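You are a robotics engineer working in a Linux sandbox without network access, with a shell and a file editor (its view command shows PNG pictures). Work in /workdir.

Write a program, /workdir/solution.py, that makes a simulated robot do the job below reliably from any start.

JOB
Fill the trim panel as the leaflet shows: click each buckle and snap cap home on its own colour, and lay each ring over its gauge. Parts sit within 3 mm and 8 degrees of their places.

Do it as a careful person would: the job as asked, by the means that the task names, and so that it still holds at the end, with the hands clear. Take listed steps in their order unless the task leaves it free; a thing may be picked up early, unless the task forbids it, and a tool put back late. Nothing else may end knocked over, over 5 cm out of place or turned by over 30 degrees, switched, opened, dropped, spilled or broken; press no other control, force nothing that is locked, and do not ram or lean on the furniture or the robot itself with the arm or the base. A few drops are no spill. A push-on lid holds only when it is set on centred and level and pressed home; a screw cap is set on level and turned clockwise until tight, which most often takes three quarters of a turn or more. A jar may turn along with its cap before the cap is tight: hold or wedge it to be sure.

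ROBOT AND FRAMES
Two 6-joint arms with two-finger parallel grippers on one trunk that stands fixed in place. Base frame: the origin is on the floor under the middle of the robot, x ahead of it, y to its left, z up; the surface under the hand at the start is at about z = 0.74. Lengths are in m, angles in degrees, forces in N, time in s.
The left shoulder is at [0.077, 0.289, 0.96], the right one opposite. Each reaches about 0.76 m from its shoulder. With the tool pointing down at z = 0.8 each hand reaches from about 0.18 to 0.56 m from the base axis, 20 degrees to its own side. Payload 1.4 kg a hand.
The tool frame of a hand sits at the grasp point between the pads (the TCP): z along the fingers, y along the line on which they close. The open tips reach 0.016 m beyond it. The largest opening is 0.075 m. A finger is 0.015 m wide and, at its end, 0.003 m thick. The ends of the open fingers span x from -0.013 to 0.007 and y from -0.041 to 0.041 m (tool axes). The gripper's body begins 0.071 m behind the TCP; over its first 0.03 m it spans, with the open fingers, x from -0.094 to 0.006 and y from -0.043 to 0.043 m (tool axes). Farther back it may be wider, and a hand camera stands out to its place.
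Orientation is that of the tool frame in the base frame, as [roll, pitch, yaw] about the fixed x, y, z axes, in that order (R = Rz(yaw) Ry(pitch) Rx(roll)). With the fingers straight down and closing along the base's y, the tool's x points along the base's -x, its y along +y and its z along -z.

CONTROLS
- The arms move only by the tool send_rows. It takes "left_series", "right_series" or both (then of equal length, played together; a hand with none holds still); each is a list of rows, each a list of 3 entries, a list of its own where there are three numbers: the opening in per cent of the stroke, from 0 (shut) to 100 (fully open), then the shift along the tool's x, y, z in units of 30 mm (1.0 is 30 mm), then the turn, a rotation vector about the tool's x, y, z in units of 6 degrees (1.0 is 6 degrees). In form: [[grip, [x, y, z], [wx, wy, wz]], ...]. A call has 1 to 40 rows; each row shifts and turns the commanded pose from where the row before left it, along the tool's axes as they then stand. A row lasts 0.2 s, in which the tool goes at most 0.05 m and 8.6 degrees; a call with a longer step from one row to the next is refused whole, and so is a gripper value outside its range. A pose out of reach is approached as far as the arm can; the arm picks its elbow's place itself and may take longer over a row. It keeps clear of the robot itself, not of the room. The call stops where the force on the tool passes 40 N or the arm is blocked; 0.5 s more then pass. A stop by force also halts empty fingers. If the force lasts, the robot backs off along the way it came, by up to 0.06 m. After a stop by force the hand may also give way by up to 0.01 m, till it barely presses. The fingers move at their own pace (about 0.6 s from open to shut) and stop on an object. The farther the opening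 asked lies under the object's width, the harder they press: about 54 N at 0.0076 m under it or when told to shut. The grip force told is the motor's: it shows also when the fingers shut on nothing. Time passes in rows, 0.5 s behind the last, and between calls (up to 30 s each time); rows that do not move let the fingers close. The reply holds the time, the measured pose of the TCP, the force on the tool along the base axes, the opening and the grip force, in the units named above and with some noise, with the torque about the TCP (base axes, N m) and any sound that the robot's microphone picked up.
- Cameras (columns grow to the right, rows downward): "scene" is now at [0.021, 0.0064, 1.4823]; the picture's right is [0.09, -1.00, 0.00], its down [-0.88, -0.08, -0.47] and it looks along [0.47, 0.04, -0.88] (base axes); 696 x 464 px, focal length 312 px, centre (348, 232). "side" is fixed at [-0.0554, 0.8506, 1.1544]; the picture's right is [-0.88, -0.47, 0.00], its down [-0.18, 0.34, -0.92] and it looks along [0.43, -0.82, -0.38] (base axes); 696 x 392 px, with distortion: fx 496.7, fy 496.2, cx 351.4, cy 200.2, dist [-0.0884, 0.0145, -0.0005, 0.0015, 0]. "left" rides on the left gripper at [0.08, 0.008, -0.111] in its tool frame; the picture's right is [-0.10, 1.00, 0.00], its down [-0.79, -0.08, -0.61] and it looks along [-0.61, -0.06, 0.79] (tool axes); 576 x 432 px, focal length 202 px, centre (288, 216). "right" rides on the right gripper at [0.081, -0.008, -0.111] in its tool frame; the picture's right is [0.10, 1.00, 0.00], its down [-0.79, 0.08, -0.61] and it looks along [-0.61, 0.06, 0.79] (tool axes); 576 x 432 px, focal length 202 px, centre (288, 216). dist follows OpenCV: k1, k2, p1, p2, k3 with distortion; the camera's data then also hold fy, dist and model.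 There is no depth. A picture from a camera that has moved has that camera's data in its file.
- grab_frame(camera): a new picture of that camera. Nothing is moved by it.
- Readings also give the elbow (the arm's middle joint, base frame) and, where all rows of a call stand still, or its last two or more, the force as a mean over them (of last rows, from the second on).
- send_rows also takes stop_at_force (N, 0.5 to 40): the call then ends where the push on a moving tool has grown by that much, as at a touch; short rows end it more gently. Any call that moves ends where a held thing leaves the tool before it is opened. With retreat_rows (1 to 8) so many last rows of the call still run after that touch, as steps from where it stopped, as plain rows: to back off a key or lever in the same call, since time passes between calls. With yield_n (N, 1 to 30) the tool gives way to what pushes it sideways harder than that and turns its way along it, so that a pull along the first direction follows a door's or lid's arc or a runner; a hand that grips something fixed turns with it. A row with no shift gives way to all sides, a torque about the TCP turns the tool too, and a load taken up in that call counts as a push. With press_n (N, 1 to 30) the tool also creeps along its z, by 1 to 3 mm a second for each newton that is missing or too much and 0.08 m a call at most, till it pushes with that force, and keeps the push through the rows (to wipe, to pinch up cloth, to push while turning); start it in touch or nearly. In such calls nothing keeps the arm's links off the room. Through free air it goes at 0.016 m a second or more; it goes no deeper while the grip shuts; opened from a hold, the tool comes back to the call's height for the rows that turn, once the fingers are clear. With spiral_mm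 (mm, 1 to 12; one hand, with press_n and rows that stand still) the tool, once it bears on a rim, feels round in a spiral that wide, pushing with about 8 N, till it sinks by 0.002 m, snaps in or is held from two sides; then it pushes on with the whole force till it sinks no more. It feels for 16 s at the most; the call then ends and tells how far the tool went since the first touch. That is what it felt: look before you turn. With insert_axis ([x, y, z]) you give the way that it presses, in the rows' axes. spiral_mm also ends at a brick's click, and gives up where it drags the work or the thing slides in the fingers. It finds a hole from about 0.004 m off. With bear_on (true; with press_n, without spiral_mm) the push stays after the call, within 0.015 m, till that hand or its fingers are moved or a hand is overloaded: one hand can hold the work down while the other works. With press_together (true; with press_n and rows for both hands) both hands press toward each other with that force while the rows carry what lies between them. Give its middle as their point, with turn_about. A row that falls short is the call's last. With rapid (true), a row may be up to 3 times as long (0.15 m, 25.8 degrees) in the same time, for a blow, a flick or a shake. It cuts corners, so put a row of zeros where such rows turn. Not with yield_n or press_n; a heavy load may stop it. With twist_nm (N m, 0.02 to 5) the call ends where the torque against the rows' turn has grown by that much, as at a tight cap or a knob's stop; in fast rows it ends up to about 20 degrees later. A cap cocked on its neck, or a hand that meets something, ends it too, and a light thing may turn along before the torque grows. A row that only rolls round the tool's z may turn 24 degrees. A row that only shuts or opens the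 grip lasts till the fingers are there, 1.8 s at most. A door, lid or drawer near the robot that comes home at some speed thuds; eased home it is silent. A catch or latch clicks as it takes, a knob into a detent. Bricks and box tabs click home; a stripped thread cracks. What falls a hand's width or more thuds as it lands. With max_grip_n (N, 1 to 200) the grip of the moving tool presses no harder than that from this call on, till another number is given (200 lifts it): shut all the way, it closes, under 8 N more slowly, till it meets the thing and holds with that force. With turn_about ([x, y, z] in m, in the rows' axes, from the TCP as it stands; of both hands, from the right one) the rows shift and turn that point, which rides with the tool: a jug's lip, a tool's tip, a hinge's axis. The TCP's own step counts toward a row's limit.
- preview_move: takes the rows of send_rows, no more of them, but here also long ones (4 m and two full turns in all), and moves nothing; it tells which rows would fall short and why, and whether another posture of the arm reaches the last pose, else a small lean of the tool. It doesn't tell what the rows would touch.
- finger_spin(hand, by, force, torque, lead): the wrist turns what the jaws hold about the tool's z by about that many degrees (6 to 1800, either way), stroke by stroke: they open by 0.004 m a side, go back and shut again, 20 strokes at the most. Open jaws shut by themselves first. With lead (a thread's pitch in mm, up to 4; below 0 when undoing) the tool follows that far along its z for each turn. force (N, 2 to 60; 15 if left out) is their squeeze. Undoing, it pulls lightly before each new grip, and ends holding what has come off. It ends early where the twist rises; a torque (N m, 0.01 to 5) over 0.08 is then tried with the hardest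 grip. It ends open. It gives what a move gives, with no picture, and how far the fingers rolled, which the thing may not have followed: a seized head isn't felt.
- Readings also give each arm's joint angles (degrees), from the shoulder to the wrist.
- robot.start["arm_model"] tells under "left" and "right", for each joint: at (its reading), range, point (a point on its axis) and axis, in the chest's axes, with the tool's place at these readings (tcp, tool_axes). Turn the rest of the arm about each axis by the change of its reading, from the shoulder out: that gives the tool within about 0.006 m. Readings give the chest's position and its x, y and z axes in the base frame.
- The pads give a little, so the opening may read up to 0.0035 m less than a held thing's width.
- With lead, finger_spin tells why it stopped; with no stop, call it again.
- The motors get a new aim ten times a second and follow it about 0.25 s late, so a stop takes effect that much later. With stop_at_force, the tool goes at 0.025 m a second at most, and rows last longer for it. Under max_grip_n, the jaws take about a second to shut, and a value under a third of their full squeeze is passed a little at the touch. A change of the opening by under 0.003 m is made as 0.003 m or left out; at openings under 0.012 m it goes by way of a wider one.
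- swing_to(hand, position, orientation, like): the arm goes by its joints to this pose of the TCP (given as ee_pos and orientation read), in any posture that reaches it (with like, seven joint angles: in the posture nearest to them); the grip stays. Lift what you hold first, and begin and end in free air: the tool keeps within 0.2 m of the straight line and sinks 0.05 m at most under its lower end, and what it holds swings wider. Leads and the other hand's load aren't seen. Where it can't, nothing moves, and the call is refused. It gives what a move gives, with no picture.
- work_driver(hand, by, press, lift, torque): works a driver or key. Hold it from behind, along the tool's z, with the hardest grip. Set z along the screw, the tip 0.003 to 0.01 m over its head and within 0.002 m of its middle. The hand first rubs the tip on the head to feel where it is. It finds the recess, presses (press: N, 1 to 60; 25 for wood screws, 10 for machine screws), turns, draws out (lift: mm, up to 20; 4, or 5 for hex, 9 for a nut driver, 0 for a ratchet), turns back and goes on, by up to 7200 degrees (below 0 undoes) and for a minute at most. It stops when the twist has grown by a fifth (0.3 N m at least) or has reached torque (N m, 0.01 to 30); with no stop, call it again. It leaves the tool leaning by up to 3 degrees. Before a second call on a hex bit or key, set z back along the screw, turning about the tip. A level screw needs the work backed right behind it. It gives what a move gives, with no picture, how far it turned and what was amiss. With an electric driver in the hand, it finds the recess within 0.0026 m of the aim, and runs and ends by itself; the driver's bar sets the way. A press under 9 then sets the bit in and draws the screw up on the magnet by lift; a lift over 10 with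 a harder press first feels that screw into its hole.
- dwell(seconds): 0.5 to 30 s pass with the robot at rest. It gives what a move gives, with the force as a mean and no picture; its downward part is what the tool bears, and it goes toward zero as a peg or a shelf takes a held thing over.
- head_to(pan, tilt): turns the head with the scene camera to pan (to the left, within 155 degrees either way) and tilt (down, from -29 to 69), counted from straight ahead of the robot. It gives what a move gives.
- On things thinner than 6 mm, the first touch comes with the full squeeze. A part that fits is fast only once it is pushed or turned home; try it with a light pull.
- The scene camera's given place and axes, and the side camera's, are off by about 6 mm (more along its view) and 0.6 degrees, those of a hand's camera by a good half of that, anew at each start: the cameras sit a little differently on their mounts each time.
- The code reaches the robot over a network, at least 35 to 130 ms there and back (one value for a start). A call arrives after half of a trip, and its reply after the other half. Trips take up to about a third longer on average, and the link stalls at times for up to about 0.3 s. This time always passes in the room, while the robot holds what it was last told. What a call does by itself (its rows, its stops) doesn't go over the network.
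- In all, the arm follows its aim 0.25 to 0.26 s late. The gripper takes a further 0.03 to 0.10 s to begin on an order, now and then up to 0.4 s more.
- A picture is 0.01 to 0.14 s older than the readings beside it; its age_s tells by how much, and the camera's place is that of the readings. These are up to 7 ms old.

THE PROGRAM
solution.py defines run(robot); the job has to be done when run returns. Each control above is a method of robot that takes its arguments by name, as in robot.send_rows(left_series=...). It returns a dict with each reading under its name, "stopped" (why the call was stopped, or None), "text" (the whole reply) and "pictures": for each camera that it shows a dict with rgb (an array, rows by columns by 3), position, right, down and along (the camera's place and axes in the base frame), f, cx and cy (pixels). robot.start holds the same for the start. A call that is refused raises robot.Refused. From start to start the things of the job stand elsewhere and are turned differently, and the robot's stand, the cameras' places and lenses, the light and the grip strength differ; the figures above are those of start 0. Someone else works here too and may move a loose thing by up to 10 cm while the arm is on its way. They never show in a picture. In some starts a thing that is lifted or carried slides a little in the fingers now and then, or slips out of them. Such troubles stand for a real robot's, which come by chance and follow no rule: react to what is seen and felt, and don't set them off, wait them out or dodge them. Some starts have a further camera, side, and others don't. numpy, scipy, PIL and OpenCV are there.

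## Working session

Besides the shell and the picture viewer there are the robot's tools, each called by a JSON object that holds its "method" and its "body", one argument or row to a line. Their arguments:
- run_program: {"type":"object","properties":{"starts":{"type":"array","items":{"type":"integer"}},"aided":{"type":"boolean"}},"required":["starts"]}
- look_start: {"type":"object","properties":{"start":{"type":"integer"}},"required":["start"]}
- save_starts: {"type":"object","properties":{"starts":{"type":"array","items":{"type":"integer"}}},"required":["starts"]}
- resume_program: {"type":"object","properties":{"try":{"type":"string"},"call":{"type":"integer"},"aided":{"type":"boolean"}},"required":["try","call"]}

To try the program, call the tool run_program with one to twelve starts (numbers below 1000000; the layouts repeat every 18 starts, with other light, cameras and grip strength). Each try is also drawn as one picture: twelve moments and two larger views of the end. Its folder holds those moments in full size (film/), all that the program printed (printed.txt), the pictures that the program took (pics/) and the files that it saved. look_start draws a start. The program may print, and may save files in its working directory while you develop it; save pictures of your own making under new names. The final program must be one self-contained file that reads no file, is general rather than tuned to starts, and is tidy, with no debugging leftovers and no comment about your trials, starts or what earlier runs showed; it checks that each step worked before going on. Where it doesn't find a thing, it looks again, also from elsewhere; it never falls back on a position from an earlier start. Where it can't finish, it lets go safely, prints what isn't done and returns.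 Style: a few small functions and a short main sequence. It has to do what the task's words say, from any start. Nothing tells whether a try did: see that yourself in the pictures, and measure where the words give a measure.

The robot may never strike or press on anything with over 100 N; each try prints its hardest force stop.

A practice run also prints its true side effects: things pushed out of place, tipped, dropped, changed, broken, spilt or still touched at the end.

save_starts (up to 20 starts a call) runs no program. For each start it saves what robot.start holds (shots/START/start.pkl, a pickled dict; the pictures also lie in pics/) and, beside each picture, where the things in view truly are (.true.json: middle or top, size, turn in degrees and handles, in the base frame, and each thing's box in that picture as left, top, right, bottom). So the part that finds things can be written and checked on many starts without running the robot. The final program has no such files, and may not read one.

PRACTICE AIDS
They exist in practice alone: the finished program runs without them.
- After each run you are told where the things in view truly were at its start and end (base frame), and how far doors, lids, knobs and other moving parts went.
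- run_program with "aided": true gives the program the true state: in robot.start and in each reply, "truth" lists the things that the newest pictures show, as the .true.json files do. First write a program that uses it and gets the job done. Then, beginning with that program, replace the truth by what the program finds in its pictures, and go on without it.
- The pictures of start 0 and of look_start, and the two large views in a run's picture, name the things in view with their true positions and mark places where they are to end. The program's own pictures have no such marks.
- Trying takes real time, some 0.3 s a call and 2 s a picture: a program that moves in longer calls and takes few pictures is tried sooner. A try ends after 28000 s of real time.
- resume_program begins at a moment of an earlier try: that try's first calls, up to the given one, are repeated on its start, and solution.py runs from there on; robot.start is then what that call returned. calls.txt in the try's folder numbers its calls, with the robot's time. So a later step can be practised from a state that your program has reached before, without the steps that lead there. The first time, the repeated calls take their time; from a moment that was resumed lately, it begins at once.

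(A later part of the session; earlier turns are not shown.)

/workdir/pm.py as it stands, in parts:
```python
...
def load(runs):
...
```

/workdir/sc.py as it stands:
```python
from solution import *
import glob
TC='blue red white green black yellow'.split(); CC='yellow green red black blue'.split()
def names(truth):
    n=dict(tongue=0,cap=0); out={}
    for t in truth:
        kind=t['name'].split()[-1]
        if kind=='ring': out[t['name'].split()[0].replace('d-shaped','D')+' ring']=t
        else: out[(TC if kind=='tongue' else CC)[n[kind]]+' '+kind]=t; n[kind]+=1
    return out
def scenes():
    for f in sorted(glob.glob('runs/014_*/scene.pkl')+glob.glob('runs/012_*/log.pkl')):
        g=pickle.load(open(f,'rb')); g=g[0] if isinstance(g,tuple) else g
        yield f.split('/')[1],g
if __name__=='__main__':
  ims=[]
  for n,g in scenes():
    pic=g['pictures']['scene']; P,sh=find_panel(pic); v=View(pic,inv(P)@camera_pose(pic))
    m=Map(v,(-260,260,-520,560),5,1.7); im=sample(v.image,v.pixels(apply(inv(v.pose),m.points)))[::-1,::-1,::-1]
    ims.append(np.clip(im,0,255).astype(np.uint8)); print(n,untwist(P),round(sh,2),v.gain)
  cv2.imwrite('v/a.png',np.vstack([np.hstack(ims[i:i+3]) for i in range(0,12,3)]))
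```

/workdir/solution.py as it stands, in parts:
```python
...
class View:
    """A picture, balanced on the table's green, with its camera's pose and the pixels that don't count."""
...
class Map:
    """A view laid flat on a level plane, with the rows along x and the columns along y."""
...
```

{"method": "run_program", "body": {
  "starts": [0],
  "aided": true
}}

```text
start 0: the program ran to its end; ended at 207 s after 124 calls; force stops 0; side effects: none; picture: runs/023_start0/film.png
truly, at the start (base frame, m): round ring middle [0.421, -0.311, 0.757], turned -83.0 degrees; d-shaped ring middle [0.328, -0.234, 0.757], turned -83.0 degrees; square ring middle [0.492, -0.214, 0.757], turned -83.0 degrees; triangle ring middle [0.343, -0.321, 0.757], turned -83.0 degrees; oval ring middle [0.41, -0.224, 0.757], turned -83.0 degrees; buckle tongue middle [0.41, 0.45, 0.746], turned -113.0 degrees; buckle tongue middle [0.313, 0.313, 0.746], turned -83.0 degrees; buckle tongue middle [0.557, 0.334, 0.746], turned -100.0 degrees; buckle tongue middle [0.479, 0.321, 0.746], turned -66.0 degrees; buckle tongue middle [0.317, 0.404, 0.746], turned -71.0 degrees; buckle tongue middle [0.39, 0.312, 0.746], turned -82.0 degrees; snap cap middle [0.276, 0.076, 0.745], turned -66.0 degrees; snap cap middle [0.281, -0.132, 0.745], turned 90.0 degrees; snap cap middle [0.425, -0.396, 0.745], turned 27.0 degrees; snap cap middle [0.283, 0.128, 0.745], turned 146.0 degrees; snap cap middle [0.314, 0.016, 0.745], turned 164.0 degrees
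truly, at the end (base frame, m): round ring middle [0.421, -0.311, 0.757], turned -83.0 degrees; d-shaped ring middle [0.328, -0.234, 0.757], turned -83.0 degrees; square ring middle [0.492, -0.214, 0.757], turned -83.0 degrees; triangle ring middle [0.343, -0.321, 0.757], turned -83.0 degrees; oval ring middle [0.41, -0.224, 0.757], turned -83.0 degrees; buckle tongue middle [0.362, 0.215, 0.754], turned -90.0 degrees; buckle tongue middle [0.313, 0.313, 0.746], turned -83.0 degrees; buckle tongue middle [0.557, 0.334, 0.746], turned -100.0 degrees; buckle tongue middle [0.479, 0.321, 0.746], turned -66.0 degrees; buckle tongue middle [0.317, 0.404, 0.746], turned -71.0 degrees; buckle tongue middle [0.39, 0.312, 0.746], turned -82.0 degrees; snap cap middle [0.276, 0.076, 0.745], turned -66.0 degrees; snap cap middle [0.281, -0.132, 0.745], turned 90.0 degrees; snap cap middle [0.425, -0.396, 0.745], turned 27.0 degrees; snap cap middle [0.283, 0.128, 0.745], turned 146.0 degrees; snap cap middle [0.314, 0.016, 0.745], turned 164.0 degrees
-0.05  0.05 -0.01] time_s: 24.5
left_ee_pos: [0.1598, 0.5047, 0.9251]
left_orientation: [-179.8, 2.5, -116.7]
left_wrist_force: [0.6, -1.4, 0.0]
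left_wrist_torque: [0.0,
synced left [-0.07 -0.13  0.03 -0.19 -0.05 -0.21] [-0.08 -0.15 -0.17 -0.09  0.03 -0.08]
start right [ 0.02 -0.16 -0.07 -0.09  0.08 -0.1 ] [-0.03 -0.21 -0.05 -0.24  0.13 -0.25]
swung [-0.42  0.06 -0.04 -0.09  0.01 -0.1 ] time_s: 48.3
left_ee_pos: [0.1625, 0.5103, 0.929]
left_orientation: [-179.2, 4.6, -116.9]
left_wrist_force: [-1.5, 1.0, 1.3]
left_wrist_torque: [0.04,
synced right [ 0.07 -0.15 -0.07 -0.04  0.13 -0.  ] [-0.05 -0.28 -0.01 -0.23  0.26 -0.05]
blue buckle left cost 0.6 tilt 8 pic 8
    shut [-0.76 -0.73 -1.08 -0.32  0.22  0.29] -7.19 35.00
    picked True 35.00
    held 0.86 [ 0.47  2.44  0.05  0.1  -0.49 -0.31]
    held 0.89 [-0.61 -0.07 -0.04 -0.65 -0.45 -0.07]
    down [-33.54  -0.1    0.39  -0.66  -0.5   -0.08] [-3.5  1.   2.6] ('pic 13', [0.329, 0.215, 0.754], -90.0, 90)
    down [-32.83   0.09   0.83  -0.71  -0.61  -0.  ] [-1.3  0.5 -1. ]
    -14 [-14.88  -0.6    0.    -0.13   0.1    0.13] [-5.6  0.4  2.4] {} ('pic 14', [0.348, 0.214, 0.754], -90.0, 89)
    2 [-2.1   0.34 -0.03  0.27  0.85  0.14] [-8.3  0.   2.8] {} ('pic 15', [0.361, 0.215, 0.754], -90.0, 88)
CHECKPOINT 82 in socket
    f 9 [-1.52  0.05  0.44  0.27  0.76  0.05] [-2.9 -0.7  0. ] {} 2.10
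    f 13 [-1.54 -0.09  0.36  0.3   0.75  0.  ] [-5.  1.  1.] {} 1.70
    f 17 [-1.51  0.27  0.52  0.28  0.76  0.07] [-3.8 -1.  -0.7] {} 2.20
    f 21 [-1.6  -0.02  0.6   0.26  0.76  0.04] [-2.3 -0.1 -2.5] {} 2.60
    f 25 [-0.6  -0.34  0.28  0.25  0.56  0.  ] [-5.6  0.8 -0.5] {'heard': 'snap'} 3.00
    ('pic 16', [0.362, 0.215, 0.754], -90.0, 89)
    ('pic 17', [0.362, 0.215, 0.754], -90.0, 90)
after left [-0.25 -0.25  0.2  -0.2  -0.03 -0.18] [-0.16 -0.21  0.3  -0.37 -0.03 -0.21]
swung [-0.5  -0.03 -0.01 -0.08 -0.   -0.1 ] time_s: 172.2
left_ee_pos: [0.1608, 0.5067, 0.9241]
left_orientation: [-179.4, 2.9, -116.5]
left_wrist_force: [1.2, -0.3, 1.1]
left_wrist_torque: [0.0
synced left [-0.07 -0.19  0.07 -0.23  0.   -0.02] [-0.09  0.01 -0.33 -0.08 -0.01 -0.12]
after right [-0.11 -0.22 -0.08  0.03  0.03 -0.1 ] [ 0.03 -0.14 -0.16 -0.06  0.17  0.1 ]
swung [-0.47  0.07 -0.09  0.14  0.08  0.01] time_s: 196.1
left_ee_pos: [0.1634, 0.5118, 0.9292]
left_orientation: [-178.9, 5.1, -116.8]
left_wrist_force: [-1.3, 0.6, 2.2]
left_wrist_torque: [0.0
synced right [-0.21 -0.06 -0.26  0.17 -0.05 -0.17] [-0.15 -0.13 -0.05 -0.24  0.06 -0.17]
```

```bash
cd /workdir; head -12 runs/023_start0/printed.txt | cut -c1-220
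```

```text
start left [ 0.06 -0.16 -0.04  0.12  0.22  0.  ] [-0.   -0.19  0.05 -0.19  0.1  -0.08]
swung [-0.46 -0.08 -0.02 -0.05  0.05 -0.01] time_s: 24.5
left_ee_pos: [0.1598, 0.5047, 0.9251]
left_orientation: [-179.8, 2.5, -116.7]
left_wrist_force: [0.6, -1.4, 0.0]
left_wrist_torque: [0.0,
synced left [-0.07 -0.13  0.03 -0.19 -0.05 -0.21] [-0.08 -0.15 -0.17 -0.09  0.03 -0.08]
start right [ 0.02 -0.16 -0.07 -0.09  0.08 -0.1 ] [-0.03 -0.21 -0.05 -0.24  0.13 -0.25]
swung [-0.42  0.06 -0.04 -0.09  0.01 -0.1 ] time_s: 48.3
left_ee_pos: [0.1625, 0.5103, 0.929]
left_orientation: [-179.2, 4.6, -116.9]
left_wrist_force: [-1.5, 1.0, 1.3]
```

```bash
cd /workdir; cat sc2.py | head -40; ls runs/014_start1; python - <<'EOF'
import pickle
s=pickle.load(open('shots/0/start.pkl','rb'))
for j in s['arm_model']['left']['joints'] if 'joints' in s['arm_model']['left'] else s['arm_model']['left']: print(j)
EOF
cat > t.py <<'EOF'
from solution import *
P,L,M=pickle.load(open('runs/021_start0/log.pkl','rb'))
l=L[9]; v=View(l['pic'],l['pose']); m=Map(v,(-60,60,150,270),-6,0.25); im=m.image[::-1,::-1,::-1].clip(0,255).astype(np.uint8).copy()
for k in range(0,480,40): cv2.line(im,(k,0),(k,8),(0,0,255)); cv2.line(im,(0,k),(8,k),(0,0,255))
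m=Map(v,(-60,60,150,270),11,0.25); im2=m.image[::-1,::-1,::-1].clip(0,255).astype(np.uint8).copy()
for k in range(0,480,40): cv2.line(im2,(k,0),(k,8),(0,0,255)); cv2.line(im2,(0,k),(8,k),(0,0,255))
cv2.imwrite('v/a.png',np.hstack([im,im2]))
EOF
python t.py
```

```text
from sc import *
parts=[Tongue(c) for c in SOCKETS]+[Cap(c) for c in STUDS]+[Ring(s) for s in GAUGES]
for n,g in scenes():
    pic=g['pictures']['scene']; t=time.time(); P,sh=find_panel(pic); v=View(pic,inv(P)@camera_pose(pic)); T=names(g['truth']); out=[]
    P0=shift(P[0,3],P[1,3],743)
    maps={}
    for p in parts:
        z=p.levels[0]+p.top
        if z not in maps: maps[z]=Map(v,(-260,260,-620,620),z,2)
        avoid=[(*SOCKETS.get(p.paint,(0,0))+np.array((20,0)),30),(*STUDS.get(p.paint,(0,0)),15)]
        t0=T.get(p.name.replace('buckle','tongue'))
        if isinstance(p,Cap): avoid.append((*apply(inv(P0),1000*np.array(T[p.paint+' tongue']['centre']))[:2],35))
        (s1,A),(s2,B)=maps[z].matches(p,avoid)
        e=0 if t0 is None else norm(apply(inv(P0),1000*np.array(t0['centre']))[:2]-A[:2,3])
        dy=0 if t0 is None or len(p.turns)>4 else (np.degrees(np.arctan2(A[1,0],A[0,0]))-t0['yaw']-90+180/len(p.turns))%(360/len(p.turns))-180/len(p.turns)
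        out.append('%s%s %d/%d%s'%(p.name[:3],p.name.split()[1][0],100*s1,100*s2,' !!e%d y%d'%(e,dy) if e>22 or abs(dy)>12 else ''))
    print(n[4:],'%.1fs'%(time.time()-t),round(sh,2),' '.join(out))
calls.txt
film
film.png
pics
printed.txt
scene.pkl
solution.py
at
range
point
axis
slides
tcp
tool_axes
```

View /workdir/v/a.png

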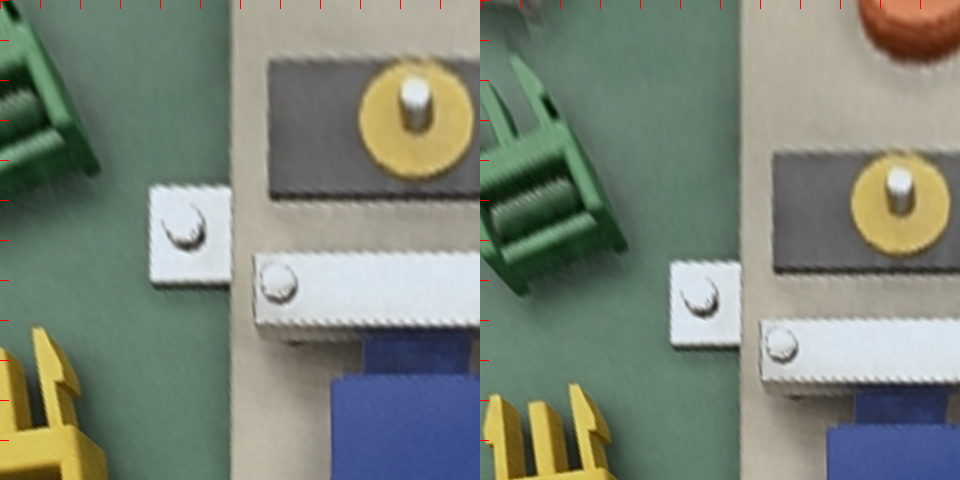

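```bash
cd /workdir; ls; wc -l src/*.py x*.py; cat src/a_kin.py src/b_models.py
```

```text
T0.pkl
T1.pkl
ba.py
ba2.py
ba3.py
cams.pkl
e1.py
e2.py
e3.py
e4.py
fing.py
k1.py
kc.py
kc2.py
kc3.py
kin.py
ks.py
lib0.py
old
pics
pm.py
pm2.py
pm3.py
reach.py
rect.py
runs
sc.py
sc2.py
sc3.py
shots
solution.py
src
start0
t.py
t1.py
t2.py
v
vis0.py
vl.py
vm.py
x1.py
x2.py
x3.py
x4.py
x5.py
x6.py
x7.py
xf.py
xl.py
xlib.py
z.py
   94 src/a_kin.py
  181 src/b_models.py
  199 src/c_vision.py
  202 src/d_hand.py
   95 src/e_cell.py
   69 src/f_skills.py
   40 x1.py
   17 x2.py
   43 x3.py
   14 x4.py
    5 x5.py
   33 x6.py
   13 x7.py
   22 xf.py
   43 xl.py
   27 xlib.py
 1097 total
import cv2
import numpy as np
from numpy.linalg import inv, norm, solve

# ---------------------------------------------------------------- geometry

def shift(x=0.0, y=0.0, z=0.0):
    T = np.eye(4)
    T[:3, 3] = x, y, z
    return T


def spin(x=0.0, y=0.0, z=0.0):
    """Turn given as a rotation vector."""
    T = np.eye(4)
    T[:3, :3] = cv2.Rodrigues(np.radians([x, y, z], dtype=float))[0]
    return T


def twist(v):
    return shift(*v[:3]) @ spin(*v[3:])


def untwist(T):
    R = T[:3, :3]
    axis = np.array([R[2, 1] - R[1, 2], R[0, 2] - R[2, 0], R[1, 0] - R[0, 1]]) / 2
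    angle = np.degrees(np.arctan2(norm(axis), (np.trace(R) - 1) / 2))
    return np.r_[T[:3, 3], axis * angle / max(norm(axis), 1e-12)]


def apply(T, points):
    return np.asarray(points) @ T[:3, :3].T + T[:3, 3]


def between(A, B, share):
    """The pose at this share of the straight way from A to B."""
    return A @ twist(share * untwist(inv(A) @ B))


def derivative(function, x, step=1e-3):
    """How the pose function(x) twists, in its own axes, with each entry of x."""
    back = inv(function(x))
    return np.array([untwist(back @ function(x + step * e)) / step for e in np.eye(len(x))]).T


def facing(yaw=0.0, tilt=0.0):
    """Tool axes with the fingers down, turned by yaw and leaning forward by tilt."""
    return spin(z=yaw) @ spin(y=180 - tilt)


# ---------------------------------------------------------------- arms

UPPER_ARM, FOREARM, WRIST, PALM, ASIDE = 264.0, 252.24, 74.0, 166.3, 44.0
ARM_BASE = {"left": (60, 300, 960), "right": (60, -300, 960)}


def forward(q):
    """Pose of the TCP, seen from the arm's base, at the joint angles q."""
    T = spin(z=q[0]) @ shift(x=20) @ spin(y=q[1]) @ shift(z=UPPER_ARM) @ spin(y=q[2]) @ shift(z=FOREARM)
    return T @ spin(y=q[3]) @ shift(z=WRIST) @ spin(x=q[4]) @ spin(z=q[5]) @ shift(ASIDE, 0, PALM)


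def backward(T):
    """Joint angles for a pose of the TCP; the elbow's is negative where the pose is too far."""
    wrist = apply(T, (-ASIDE, 0, -PALM))
    yaw = np.degrees(np.arctan2(wrist[1], wrist[0]))
    R = (spin(z=-yaw) @ T)[:3, :3]
    pitch, side = np.arctan2(R[0, 2], R[2, 2]) % (2 * np.pi), -np.degrees(np.arcsin(R[1, 2]))
    out, up = norm(wrist[:2]) - 20 - WRIST * np.sin(pitch), wrist[2] - WRIST * np.cos(pitch)
    c = (out ** 2 + up ** 2 - UPPER_ARM ** 2 - FOREARM ** 2) / (2 * UPPER_ARM * FOREARM)
    elbow = np.arccos(max(c, -1)) if c < 1 else -np.arccosh(c)
    shoulder = np.arctan2(out, up) - np.arctan2(FOREARM * np.sin(elbow), UPPER_ARM + FOREARM * np.cos(elbow))
    x = (spin(y=np.degrees(pitch)) @ spin(x=side))[:3, :3].T @ R[:, 0]
    return np.array([yaw, *np.degrees([shoulder, elbow, pitch - shoulder - elbow]), side,
                     np.degrees(np.arctan2(x[1], x[0]))])


def read_pose(reply, side):
    roll, pitch, yaw = reply[side + "_orientation"]
    place = 1000 * np.array(reply[side + "_ee_pos"]) - ARM_BASE[side]
    return shift(*place) @ spin(z=yaw) @ spin(y=pitch) @ spin(x=roll)


def rows_along(poses, grip):
    """Rows of send_rows that lead through the poses, none of them too long."""
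    rows = []
    for A, B in zip(poses, poses[1:]):
        way = untwist(inv(A) @ B)
        count = int(max(norm(way[:3]) / 48, norm(way[3:]) / 8.3)) + 1
        for i in range(count):
            step = untwist(inv(between(A, B, i / count)) @ between(A, B, (i + 1) / count))
            rows.append([grip, (step[:3] / 30).tolist(), (step[3:] / 6).tolist()])
    return rows

# ---------------------------------------------------------------- what things look like

PAINT = {name: np.array(rgb, np.float32) for name, rgb in dict(
    table=(100, 127, 108), panel=(180, 170, 152), tray=(130, 124, 122), strip=(100, 98, 100), orange=(200, 115, 70),
    blue=(52, 70, 130), red=(160, 48, 48), white=(200, 198, 185), green=(52, 118, 64), black=(55, 53, 52),
    yellow=(190, 160, 50), gold=(185, 155, 75), silver=(195, 192, 185), dark=(0, 0, 0)).items()}
SHADES = dict(table=(0.55, 0.75, 1), panel=(0.8, 1), tray=(0.85, 1.1), orange=(1,), white=(0.9, 1.15), black=(0.5, 1.1),
              **dict.fromkeys(("blue", "red", "green", "yellow"), (0.4, 0.7, 1, 1.3)))
TABLE_Z, RAIL_Z = -8.0, 6.5
SOCKETS = {c: (-81.5, 66.0 * (2.5 - i)) for i, c in enumerate("blue red white green black yellow".split())}
STUDS = {c: (18.4, 66.1 * (2.5 - i)) for i, c in enumerate("yellow green red black blue white".split())}
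GAUGES = {s: (77.5, 80.1 * (2 - i)) for i, s in enumerate("round D square triangle oval".split())}


def arc(radius, start=0, end=360, x=0.0, y=0.0):
    angles = np.radians(np.linspace(start, end, 37))
    return np.c_[x + radius * np.cos(angles), y + radius * np.sin(angles)]


def box(x0, x1, y0, y1):
    return np.array([(x0, y0), (x1, y0), (x1, y1), (x0, y1), (x0, y0)], float)


def rounded(corners, radius):
    """Closed anticlockwise line at this distance round the corners."""
    cloud = np.concatenate([arc(radius) + corner for corner in corners]).astype(np.float32)
    hull = cv2.convexHull(cloud)[:, 0].astype(float)
    return np.vstack([hull, hull[:1]])


def trace(line, spacing):
    """Evenly spaced points of a line, and its direction at each."""
    line = np.asarray(line, float)
    steps = np.diff(line, axis=0)
    run = np.r_[0, np.cumsum(norm(steps, axis=1))]
    count = max(1, round(run[-1] / spacing))
    at = (np.arange(count) + 0.5) * run[-1] / count
    i = np.searchsorted(run, at) - 1
    along = steps[i] / norm(steps[i], axis=1, keepdims=True)
    return line[i] + along * (at - run[i])[:, None], along


def edges(line, spacing, profile, inside, outside):
    """Edge points of a body to the left of a flat line. Of the profile's (outward, height) a picture shows the
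    outermost. Gives these places, the edge's direction, its outward normal and the colours on both sides."""
    points, along = (np.pad(a, ((0, 0), (0, 1))) for a in trace(line, spacing))
    outward = np.cross(along, (0, 0, 1))
    profile = np.array(profile, float)[np.arange(8) % len(profile)]
    places = points[:, None] + outward[:, None] * profile[:, :1] + profile[:, 1:] * (0, 0, 1)
    return places, along, outward, np.tile([PAINT[inside], PAINT[outside]], (len(points), 1, 1))


def joined(models):
    return tuple(np.concatenate(arrays) for arrays in zip(*models))


GAUGE_LINES = {
    "round": arc(16.8),
    "D": np.vstack([(-10.9, -15.8), arc(15.8, -90, 90, -4.5), (-10.9, 15.8), (-10.9, -15.8)]),
    "square": box(-13.5, 13.5, -13.5, 13.5),
    "triangle": np.array([(-11.9, -20.7), (24, 0), (-11.9, 20.7), (-11.9, -20.7)]),
    "oval": rounded([(0, -11.8), (0, 11.8)], 6.9)}


def panel_model():
    parts = [edges(box(-117.1, 117.1, -209.5, 209.5), 14, [(0, 0)], "panel", "table"),
             edges(box(2.4, 34.2, -200, 200), 14, [(0, 0.6), (0, 1.9)], "strip", "panel")]
    for colour, (x, y) in SOCKETS.items():
        for side in ([(x + 2, y - 17.8), (x + 30, y - 17.8)], [(x + 30, y + 17.8), (x + 2, y + 17.8)]):
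            parts.append(edges(side, 6, [(0, 0.7), (0, 12)], colour, "panel"))
    for colour, (x, y) in STUDS.items():
        parts.append(edges(arc(13.2, x=x, y=y), 7, [(0, 3)], colour, "strip"))
    for shape, place in GAUGES.items():
        parts.append(edges(GAUGE_LINES[shape] + place, 8, [(0, 0), (0, 5.2), (-1.4, 6.6)], "orange", "panel"))
    return joined(parts)


def mirrored(*lines):
    return [half for line in lines for half in (np.array(line, float), (np.array(line) * (1, -1))[::-1])]


def tongue_model(colour):
    """A buckle's tongue: the prongs point along x from the front of its body."""
    body, bar = [(0, 1), (0, 11.25)], [(0, 3.2), (0, 8.8)]
    rear, window = [(-25.6, 11), (-25.6, -11)], [[(-8.5, 10), (-8.5, -10)], *mirrored([(-9.5, -13.4), (-20.5, -13.4)])]
    sides = mirrored([(-25.6, -14), (-25.6, -17)], [(-24, -17.8), (-1, -17.8)], [(0, -17), (0, -14.5)], [(0, -8.5), (0, -4)])
    prongs = mirrored([(5, -13.3), (10, -13.3)], [(14.5, -15.5), (22, -13.2)], [(22, -9.9), (8, -9.9)], [(8, -2.2), (19, -2.2)])
    return joined([*(edges(line, 2.5, body, colour, "table") for line in sides),
                   *(edges(line, 2.5, bar, colour, "table") for line in [rear, [(21.9, -1), (21.9, 1)], *prongs]),
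                   *(edges(line, 3, bar[1:], colour, "dark") for line in (rear, [(-21.9, -10), (-21.9, 10)])),
                   *(edges(line, 3.5, body[1:], colour, "dark") for line in window)])


def cap_model(colour):
    return edges(arc(9.75), 2.2, [(0, 0.4), (0, 8.7), (-1.2, 9.9)], colour, "table")


RING_PAINTS = dict(round="silver", D="gold", square="black", triangle="silver", oval="gold")
RING_LINES = {
    "round": arc(20.95),
    "D": rounded([(-9.95, -15.3), (-9.95, 15.3), *(arc(15.3, -90, 90) * (1.12, 1) - (6.9, 0))], 5.35),
    "square": rounded(box(-10.4, 10.4, -10.4, 10.4), 7.0),
    "triangle": rounded([(-9.55, -16.5), (19.1, 0), (-9.55, 16.5)], 6.4),
    "oval": rounded([(0, -12), (0, 12)], 10.9)}


def ring_model(shape):
    """Of a shiny wire, only the bright core shows."""
    paint, line = RING_PAINTS[shape], RING_LINES[shape]
    profile = arc(2.65 if paint == "black" else 1.85, -80, 80, y=2.5)[1::5]
    return joined([edges(side, 3.2, profile, paint, "tray") for side in (line, line[::-1])])


PANEL = panel_model()
TIP = (5, 0, 16.3)
FINGER = np.array([(5.69, 21.27, -45.01), (5.55, 7.44, -11.67), (5.39, 2.82, 14.96),
                   (4.86, 0.4, 16.48), (-7.53, -0.18, 13.75), (-44.65, 1.66, -29.18)])


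def finger_lines(width):
    return [(FINGER + (0, width / 2, 0)) * (1, side, 1) for side in (-1, 1)]


def finger_model(width):
    parts = []
    for side, line in zip((-1, 1), finger_lines(width)):
        for piece, outward in ((line[:3], side), (line[3:], -side)):
            points, along = trace(piece, 4)
            parts.append((points[:, None], along, np.tile((0.0, outward, 0), (len(points), 1)),
                          np.tile([PAINT["dark"], PAINT["tray"]], (len(points), 1, 1))))
    return joined(parts)




class Part:
    """A loose part. Its frame lies at its underside; pose is where it was last seen, goal where it belongs.
    grips are (place along x, turn) for the fingers, tip their height, turns the turns that leave it the same."""
    levels, turns, grips, holes = (TABLE_Z,), (0,), ((0, 0),), ()

    def __init__(self, name, paint, model, goal):
        self.name, self.paint, self.model, self.goal = name, paint, model, goal
        self.pose, self.done, self.mirages = None, False, []
        self.hull = np.vstack([np.insert(self.outline * 1.1, 2, z, axis=1) for z in (0, 2 * self.top)])
        self.grasps = [(self.grasp(x, turn, tilt), tilt) for x, turn in self.grips for tilt in range(8, 45, 4)]

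    def grasp(self, x, turn, tilt):
        T = facing(turn, tilt) @ shift(z=-10.5)
        return shift(x, 0, self.tip - apply(T, TIP)[2]) @ T

    def width(self, grasp):
        return np.ptp(self.outline @ grasp[:2, 1]) + 5 * isinstance(self, Ring)


class Tongue(Part):
    grips, tip, top, holes = ((-13, 0),), 1.5, 7.5, [box(-13.5, -10, -12.5, 12.5)]
    outline = np.vstack(mirrored([(-28, -17.8), (0, -17.8), (0, -13.5), (12.5, -15), (24, -12.5), (24, -9.5), (0, -9.5),
                                  (0, -2.5), (21, -2.5)]))

    def __init__(self, colour):
        super().__init__(colour + " buckle", colour, tongue_model(colour), shift(*SOCKETS[colour], 0))


class Cap(Part):
    turns, tip, top, outline = range(0, 360, 15), 1.5, 5.5, arc(9.75)

    def __init__(self, colour):
        super().__init__(colour + " cap", colour, cap_model(colour), shift(*STUDS[colour], 3))


class Ring(Part):
    levels, tip, top = (RAIL_Z, TABLE_Z), -2.0, 2.5

    def __init__(self, shape):
        self.outline = RING_LINES[shape]
        self.turns = range(0, 360, dict(round=15, square=90, triangle=120, oval=180, D=360)[shape])
        self.grips = dict(round=[(0, 0)], square=[(0, 0), (-7, 0)], oval=[(0, 0)],
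                          triangle=[(-9.55, 0), (0, 30), (0, -30)], D=[(-8, t) for t in range(-24, 25, 12)])[shape]
        super().__init__(shape + " ring", RING_PAINTS[shape], ring_model(shape), shift(*GAUGES[shape], 0))
```

```bash
cd /workdir; cat src/c_vision.py
```

```text
# ---------------------------------------------------------------- seeing

def sample(image, uv, quality=cv2.INTER_CUBIC):
    return cv2.remap(image, uv.astype(np.float32), None, quality, borderMode=cv2.BORDER_REPLICATE)


def camera_pose(picture):
    u, _, v = np.linalg.svd(np.array([picture["right"], picture["down"], picture["along"]]).T)
    T = shift(*1000 * np.array(picture["position"]))
    T[:3, :3] = u @ v
    return T


class View:
    """A picture, balanced on the table's green, with its camera's pose and the pixels that don't count."""

    def __init__(self, picture, pose):
        image = picture["rgb"].astype(np.float32)
        r, g, b = np.moveaxis(image, -1, 0)
        table = (g > 1.1 * r) & (g > 1.04 * b) & (g > 70) & (b > 0.9 * r)
        self.gain = PAINT["table"] / (np.median(image[table], axis=0) if table.mean() > 0.01 else 1.3 * PAINT["table"])
        self.image = image * self.gain
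        self.f, self.centre, self.pose = picture["f"], np.array([picture["cx"], picture["cy"]]) - 0.5, pose
        self.hidden = np.pad(np.zeros(np.subtract(g.shape, 8), np.uint8), 4, constant_values=1)

    def pixels(self, points):
        return self.f * points[..., :2] / np.maximum(points[..., 2:], 5) + self.centre

    def hide(self, points, margin=2):
        """Leave out what lies behind these points of the camera's frame."""
        hull = cv2.convexHull(np.round(self.pixels(points.reshape(-1, 3))).astype(np.int32))
        cv2.fillConvexPoly(self.hidden, hull, 1)
        cv2.polylines(self.hidden, [hull], True, 1, 2 * margin)

    def shows(self, uv):
        return sample(self.hidden, uv, cv2.INTER_NEAREST) == 0


def silhouette(view, model, T):
    """For a model at T before the camera: its edge points, their pixels, and the outward normals in the picture."""
    places, along, outward, _ = model
    seen = apply(T, places)
    across = np.cross(seen[:, 0], along @ T[:3, :3].T)
    across *= np.where((across * (outward @ T[:3, :3].T)).sum(1) > 0, 1, -1)[:, None]
    points = places[np.arange(len(seen)), np.einsum("nkj,nj->nk", seen, across).argmax(1)]
    return points, view.pixels(apply(T, points)), across[:, :2] / norm(across[:, :2], axis=1, keepdims=True)


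def contrast(view, model):
    """For each edge, the mix of colours that rises from its outside to its inside. Shade on the table is left out."""
    inside, outside = np.minimum(model[3], 255 * view.gain).transpose(1, 0, 2)
    green = PAINT["table"] / norm(PAINT["table"])
    on_table = (model[3][:, 1] == PAINT["table"]).all(1, keepdims=True)
    step = inside - outside - on_table * np.outer((inside - outside) @ green, green)
    size = norm(step, axis=1, keepdims=True) + 1
    return step / size * np.clip(35 / size, 1, 2.5)


def rise(change, colour_step):
    """How strongly a change of colour speaks for an edge; a change of another kind than expected counts less."""
    return np.maximum((change * colour_step).sum(-1), 0.3 * norm(change, axis=-1))


def find_edges(view, uv, normal, colour_step, span):
    """How far along its normal each edge shows, within span pixels, and how much to trust it."""
    reach = np.arange(-span - 0.5, span + 0.51, 0.25)
    line = uv[:, None] + normal[:, None] * reach[:, None]
    colours = sum(sample(view.image, line + k * normal[:, None, ::-1] * (-1, 1)) for k in (-1, 0, 1)) / 3
    slope = rise(cv2.GaussianBlur(colours[:, :-4] - colours[:, 4:], (7, 1), 1.3), colour_step[:, None])
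    before, peak, after, reach = slope[:, :-2], slope[:, 1:-1], slope[:, 2:], reach[3:-3]
    worth = np.where((peak >= before) & (peak >= after), peak, 0) * np.exp(-0.5 * (reach / span) ** 2)
    best = np.arange(len(uv)), worth.argmax(1)
    offset = reach[best[1]] + 0.125 * (before - after)[best] / np.minimum((before + after - 2 * peak)[best], -1e-3)
    visible = view.shows(line[:, [0, len(reach) // 2, -1]]).all(1)
    return offset, np.clip((worth[best] - 3) / 12, 0, 1) * visible, visible


def hunt(view, model, T, cov, tries=1500):
    """Rough pose: of many poses drawn round T, the one whose edges show best."""
    soft, draw = cv2.GaussianBlur(view.image, (0, 0), 1.5), np.random.default_rng(0)
    points, _, normal = silhouette(view, model, T)
    step, root, best = contrast(view, model), np.linalg.cholesky(cov + 1e-6 * np.eye(6)), np.zeros((1, 6))
    for spread, count in ((1.3, tries), (0.4, tries // 2), (0.15, tries // 4)):
        drawn = np.vstack([best, best[draw.integers(len(best), size=count)] + spread * draw.normal(size=(count, 6))])
        poses = np.array([T @ twist(root @ d) for d in drawn])
        uv = view.pixels(points @ poses[:, :3, :3].transpose(0, 2, 1) + poses[:, None, :3, 3])
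        change = sample(soft, uv - 1.5 * normal, cv2.INTER_LINEAR) - sample(soft, uv + 1.5 * normal, cv2.INTER_LINEAR)
        score = ((np.minimum(rise(change, step), 15) + np.clip((change * step).sum(-1), -5, 5)) * view.shows(uv)).sum(1)
        best = drawn[np.argsort(2 * (drawn ** 2).sum(1) - score)[:8]]
    return T @ twist(root @ best[0])


def align(view, model, T, cov, search=False, noise=0.6):
    """Lay a model, expected at T before the camera, on the picture's edges. cov is the doubt about T in its own axes.
    Gives the pose, what the picture tells about it (as inverse covariance) and the share of edges that agree."""
    pose, prior = hunt(view, model, T, cov) if search else T, inv(cov + 1e-6 * np.eye(6))
    for span in (4, 4, 3, 2.5, 2, 2):
        points, uv, normal = silhouette(view, model, pose)
        offset, trust, visible = find_edges(view, uv, normal, contrast(view, model), span)
        seen = apply(pose, points)
        depth = np.maximum(seen[:, 2:], 5)
        slope = view.f / depth * np.c_[normal, -(normal * seen[:, :2] / depth).sum(1)] @ pose[:3, :3]
        J, astray, move = np.c_[slope, np.radians(np.cross(points, slope))], untwist(inv(T) @ pose), np.zeros(6)
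        for _ in range(4):
            weight = trust / (1 + ((offset - J @ move) / (span / 4)) ** 2) / noise ** 2
            told = J.T @ (J * weight[:, None])
            move = solve(told + prior, J.T @ (weight * offset) - prior @ astray)
        pose = pose @ twist(move)
    agree = (abs(offset - J @ move) < 0.8) & (trust > 0.1)
    return pose, told, agree.sum() / max(visible.sum(), 0.25 * len(uv))


class Map:
    """A view laid flat on a level plane, with the rows along x and the columns along y."""

    def __init__(self, view, region, z, step):
        self.step, self.white = step, 255 * view.gain
        self.x, self.y = np.meshgrid(np.arange(*region[:2], step), np.arange(*region[2:], step), indexing="ij")
        uv = view.pixels(apply(inv(view.pose), np.dstack([self.x, self.y, np.full(self.x.shape, z)])))
        self.shown, self.image = view.shows(uv), sample(view.image, uv)
        tones = tone(self.image)
        near = {name: sum(1 / (norm(tones - tone(np.minimum(PAINT[name] * shade, self.white)), axis=-1) ** 2 + 0.003) ** 2
                          for shade in shades) for name, shades in SHADES.items()}
        self.like = {name: (n / sum(near.values()) * self.shown).astype(np.float32) for name, n in near.items()}

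    def ridges(self, paint):
        """How much thin wires of this paint stand out, from -1 to 1."""
        level = self.image @ np.float32(dict(gold=(0.5, 0.5, -1), silver=(0.3, 0, 0.7), black=(-0.6, -0.3, -0.6))[paint])
        return np.tanh((level - cv2.GaussianBlur(level, (0, 0), 7 / self.step)) / 45) * self.shown

    def stencil(self, lines, yaw, solid=True):
        """How much of each pixel these shapes cover, and weights for a window round them."""
        size = int((max(norm(line, axis=1).max() for line in lines) + 12) / self.step)
        shape = np.zeros((8 * size + 4, 8 * size + 4), np.uint8)
        corners = [np.round(4 * (line @ spin(z=yaw)[:2, :2].T / self.step + size) + 1.5)[:, ::-1].astype(np.int32)
                   for line in lines]
        cv2.fillPoly(shape, corners, 1) if solid else cv2.polylines(shape, corners, True, 1, int(18 / self.step))
        window = cv2.distanceTransform(1 - shape, cv2.DIST_L2, 3) * self.step / 4 < 11
        shape, window = (cv2.resize(mask.astype(np.float32), None, fx=0.25, fy=0.25, interpolation=cv2.INTER_AREA)
                         for mask in (shape, window))
        return cv2.GaussianBlur(shape, (0, 0), 1.2 / self.step), window / window.sum()

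    def peaks(self, scores, yaws, count):
        """The highest of these scores, well apart, each with its level pose."""
        best, found = np.max(scores, axis=0), []
        for _ in range(count):
            at = np.unravel_index(best.argmax(), best.shape)
            yaw = yaws[np.argmax([score[at] for score in scores])]
            found.append((best[at], shift(self.x[at], self.y[at]) @ spin(z=yaw)))
            best[np.hypot(self.x - self.x[at], self.y - self.y[at]) < 20] = -1
        return found

    def matches(self, part, avoid, count=2):
        """The places that look most like the part, apart from the places to avoid."""
        allowed = self.shown & np.all([np.hypot(self.x - x, self.y - y) > reach for x, y, reach in avoid], axis=0)
        on_panel = (abs(self.x) < 120) & (abs(self.y) < 212)
        ground = self.like["table"] + self.like["tray"] + self.like["panel"] * on_panel + ~self.shown
        solid, yaws = not isinstance(part, Ring), np.arange(0, [*part.turns, 360][1] - 5, 10.0)
        clue = self.like[part.paint] if solid else self.ridges(part.paint)
        setting = np.minimum(cv2.GaussianBlur(ground, (0, 0), 20 / self.step) + 0.5, 1 - 0.3 * on_panel) * allowed
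        return self.peaks([correlation(clue, *self.stencil([part.outline, *part.holes], yaw, solid)) * setting for yaw in yaws],
                          yaws, count)


def correlation(image, shape, window):
    shape = shape - (shape * window).sum()
    spread = cv2.filter2D(image ** 2, -1, window) - cv2.filter2D(image, -1, window) ** 2
    return cv2.filter2D(image, -1, shape * window) / np.sqrt((spread + 0.05) * (shape ** 2 * window).sum())


def tone(rgb):
    """Colour as two hues and a brightness that counts less, as shade changes it."""
    r, g, b = np.moveaxis(np.log(np.maximum(rgb, 0) + 20), -1, 0)
    return np.stack([r - g, (r + g) / 2 - b, (r + g + b) / 7], -1)


def doubt(*spreads):
    return np.diag(np.square(spreads, dtype=float))


def carried(cov, T):
    """The doubt about a pose A, as the doubt about A @ T."""
    J = derivative(lambda x: twist(x) @ T, np.zeros(6))
    return J @ cov @ J.T


def find_panel(picture):
    """The panel's pose in the robot's frame from a picture of the head camera, or None."""
    view = View(picture, camera_pose(picture))
    flat = Map(view, (200, 900, -500, 500), 748, 2.5)
    gauges, yaws = [GAUGE_LINES[s] + (0, y) for s, (_, y) in GAUGES.items()], np.arange(-40, 41, 2.0)
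    scores = [correlation(flat.like["orange"], *flat.stencil(gauges, yaw)) for yaw in yaws]
    row = flat.peaks(scores, yaws, 1)[0][1]
    rough = inv(view.pose) @ row @ shift(-77.5, 0, 740 - TABLE_Z)
    cov = carried(doubt(6, 6, 10, 0.6, 0.6, 0.6), rough) + doubt(3, 3, 1, 0.1, 0.1, 1)
    pose, _, share = align(view, PANEL, rough, cov, search=True)
    return view.pose @ pose if share > 0.4 else None
```

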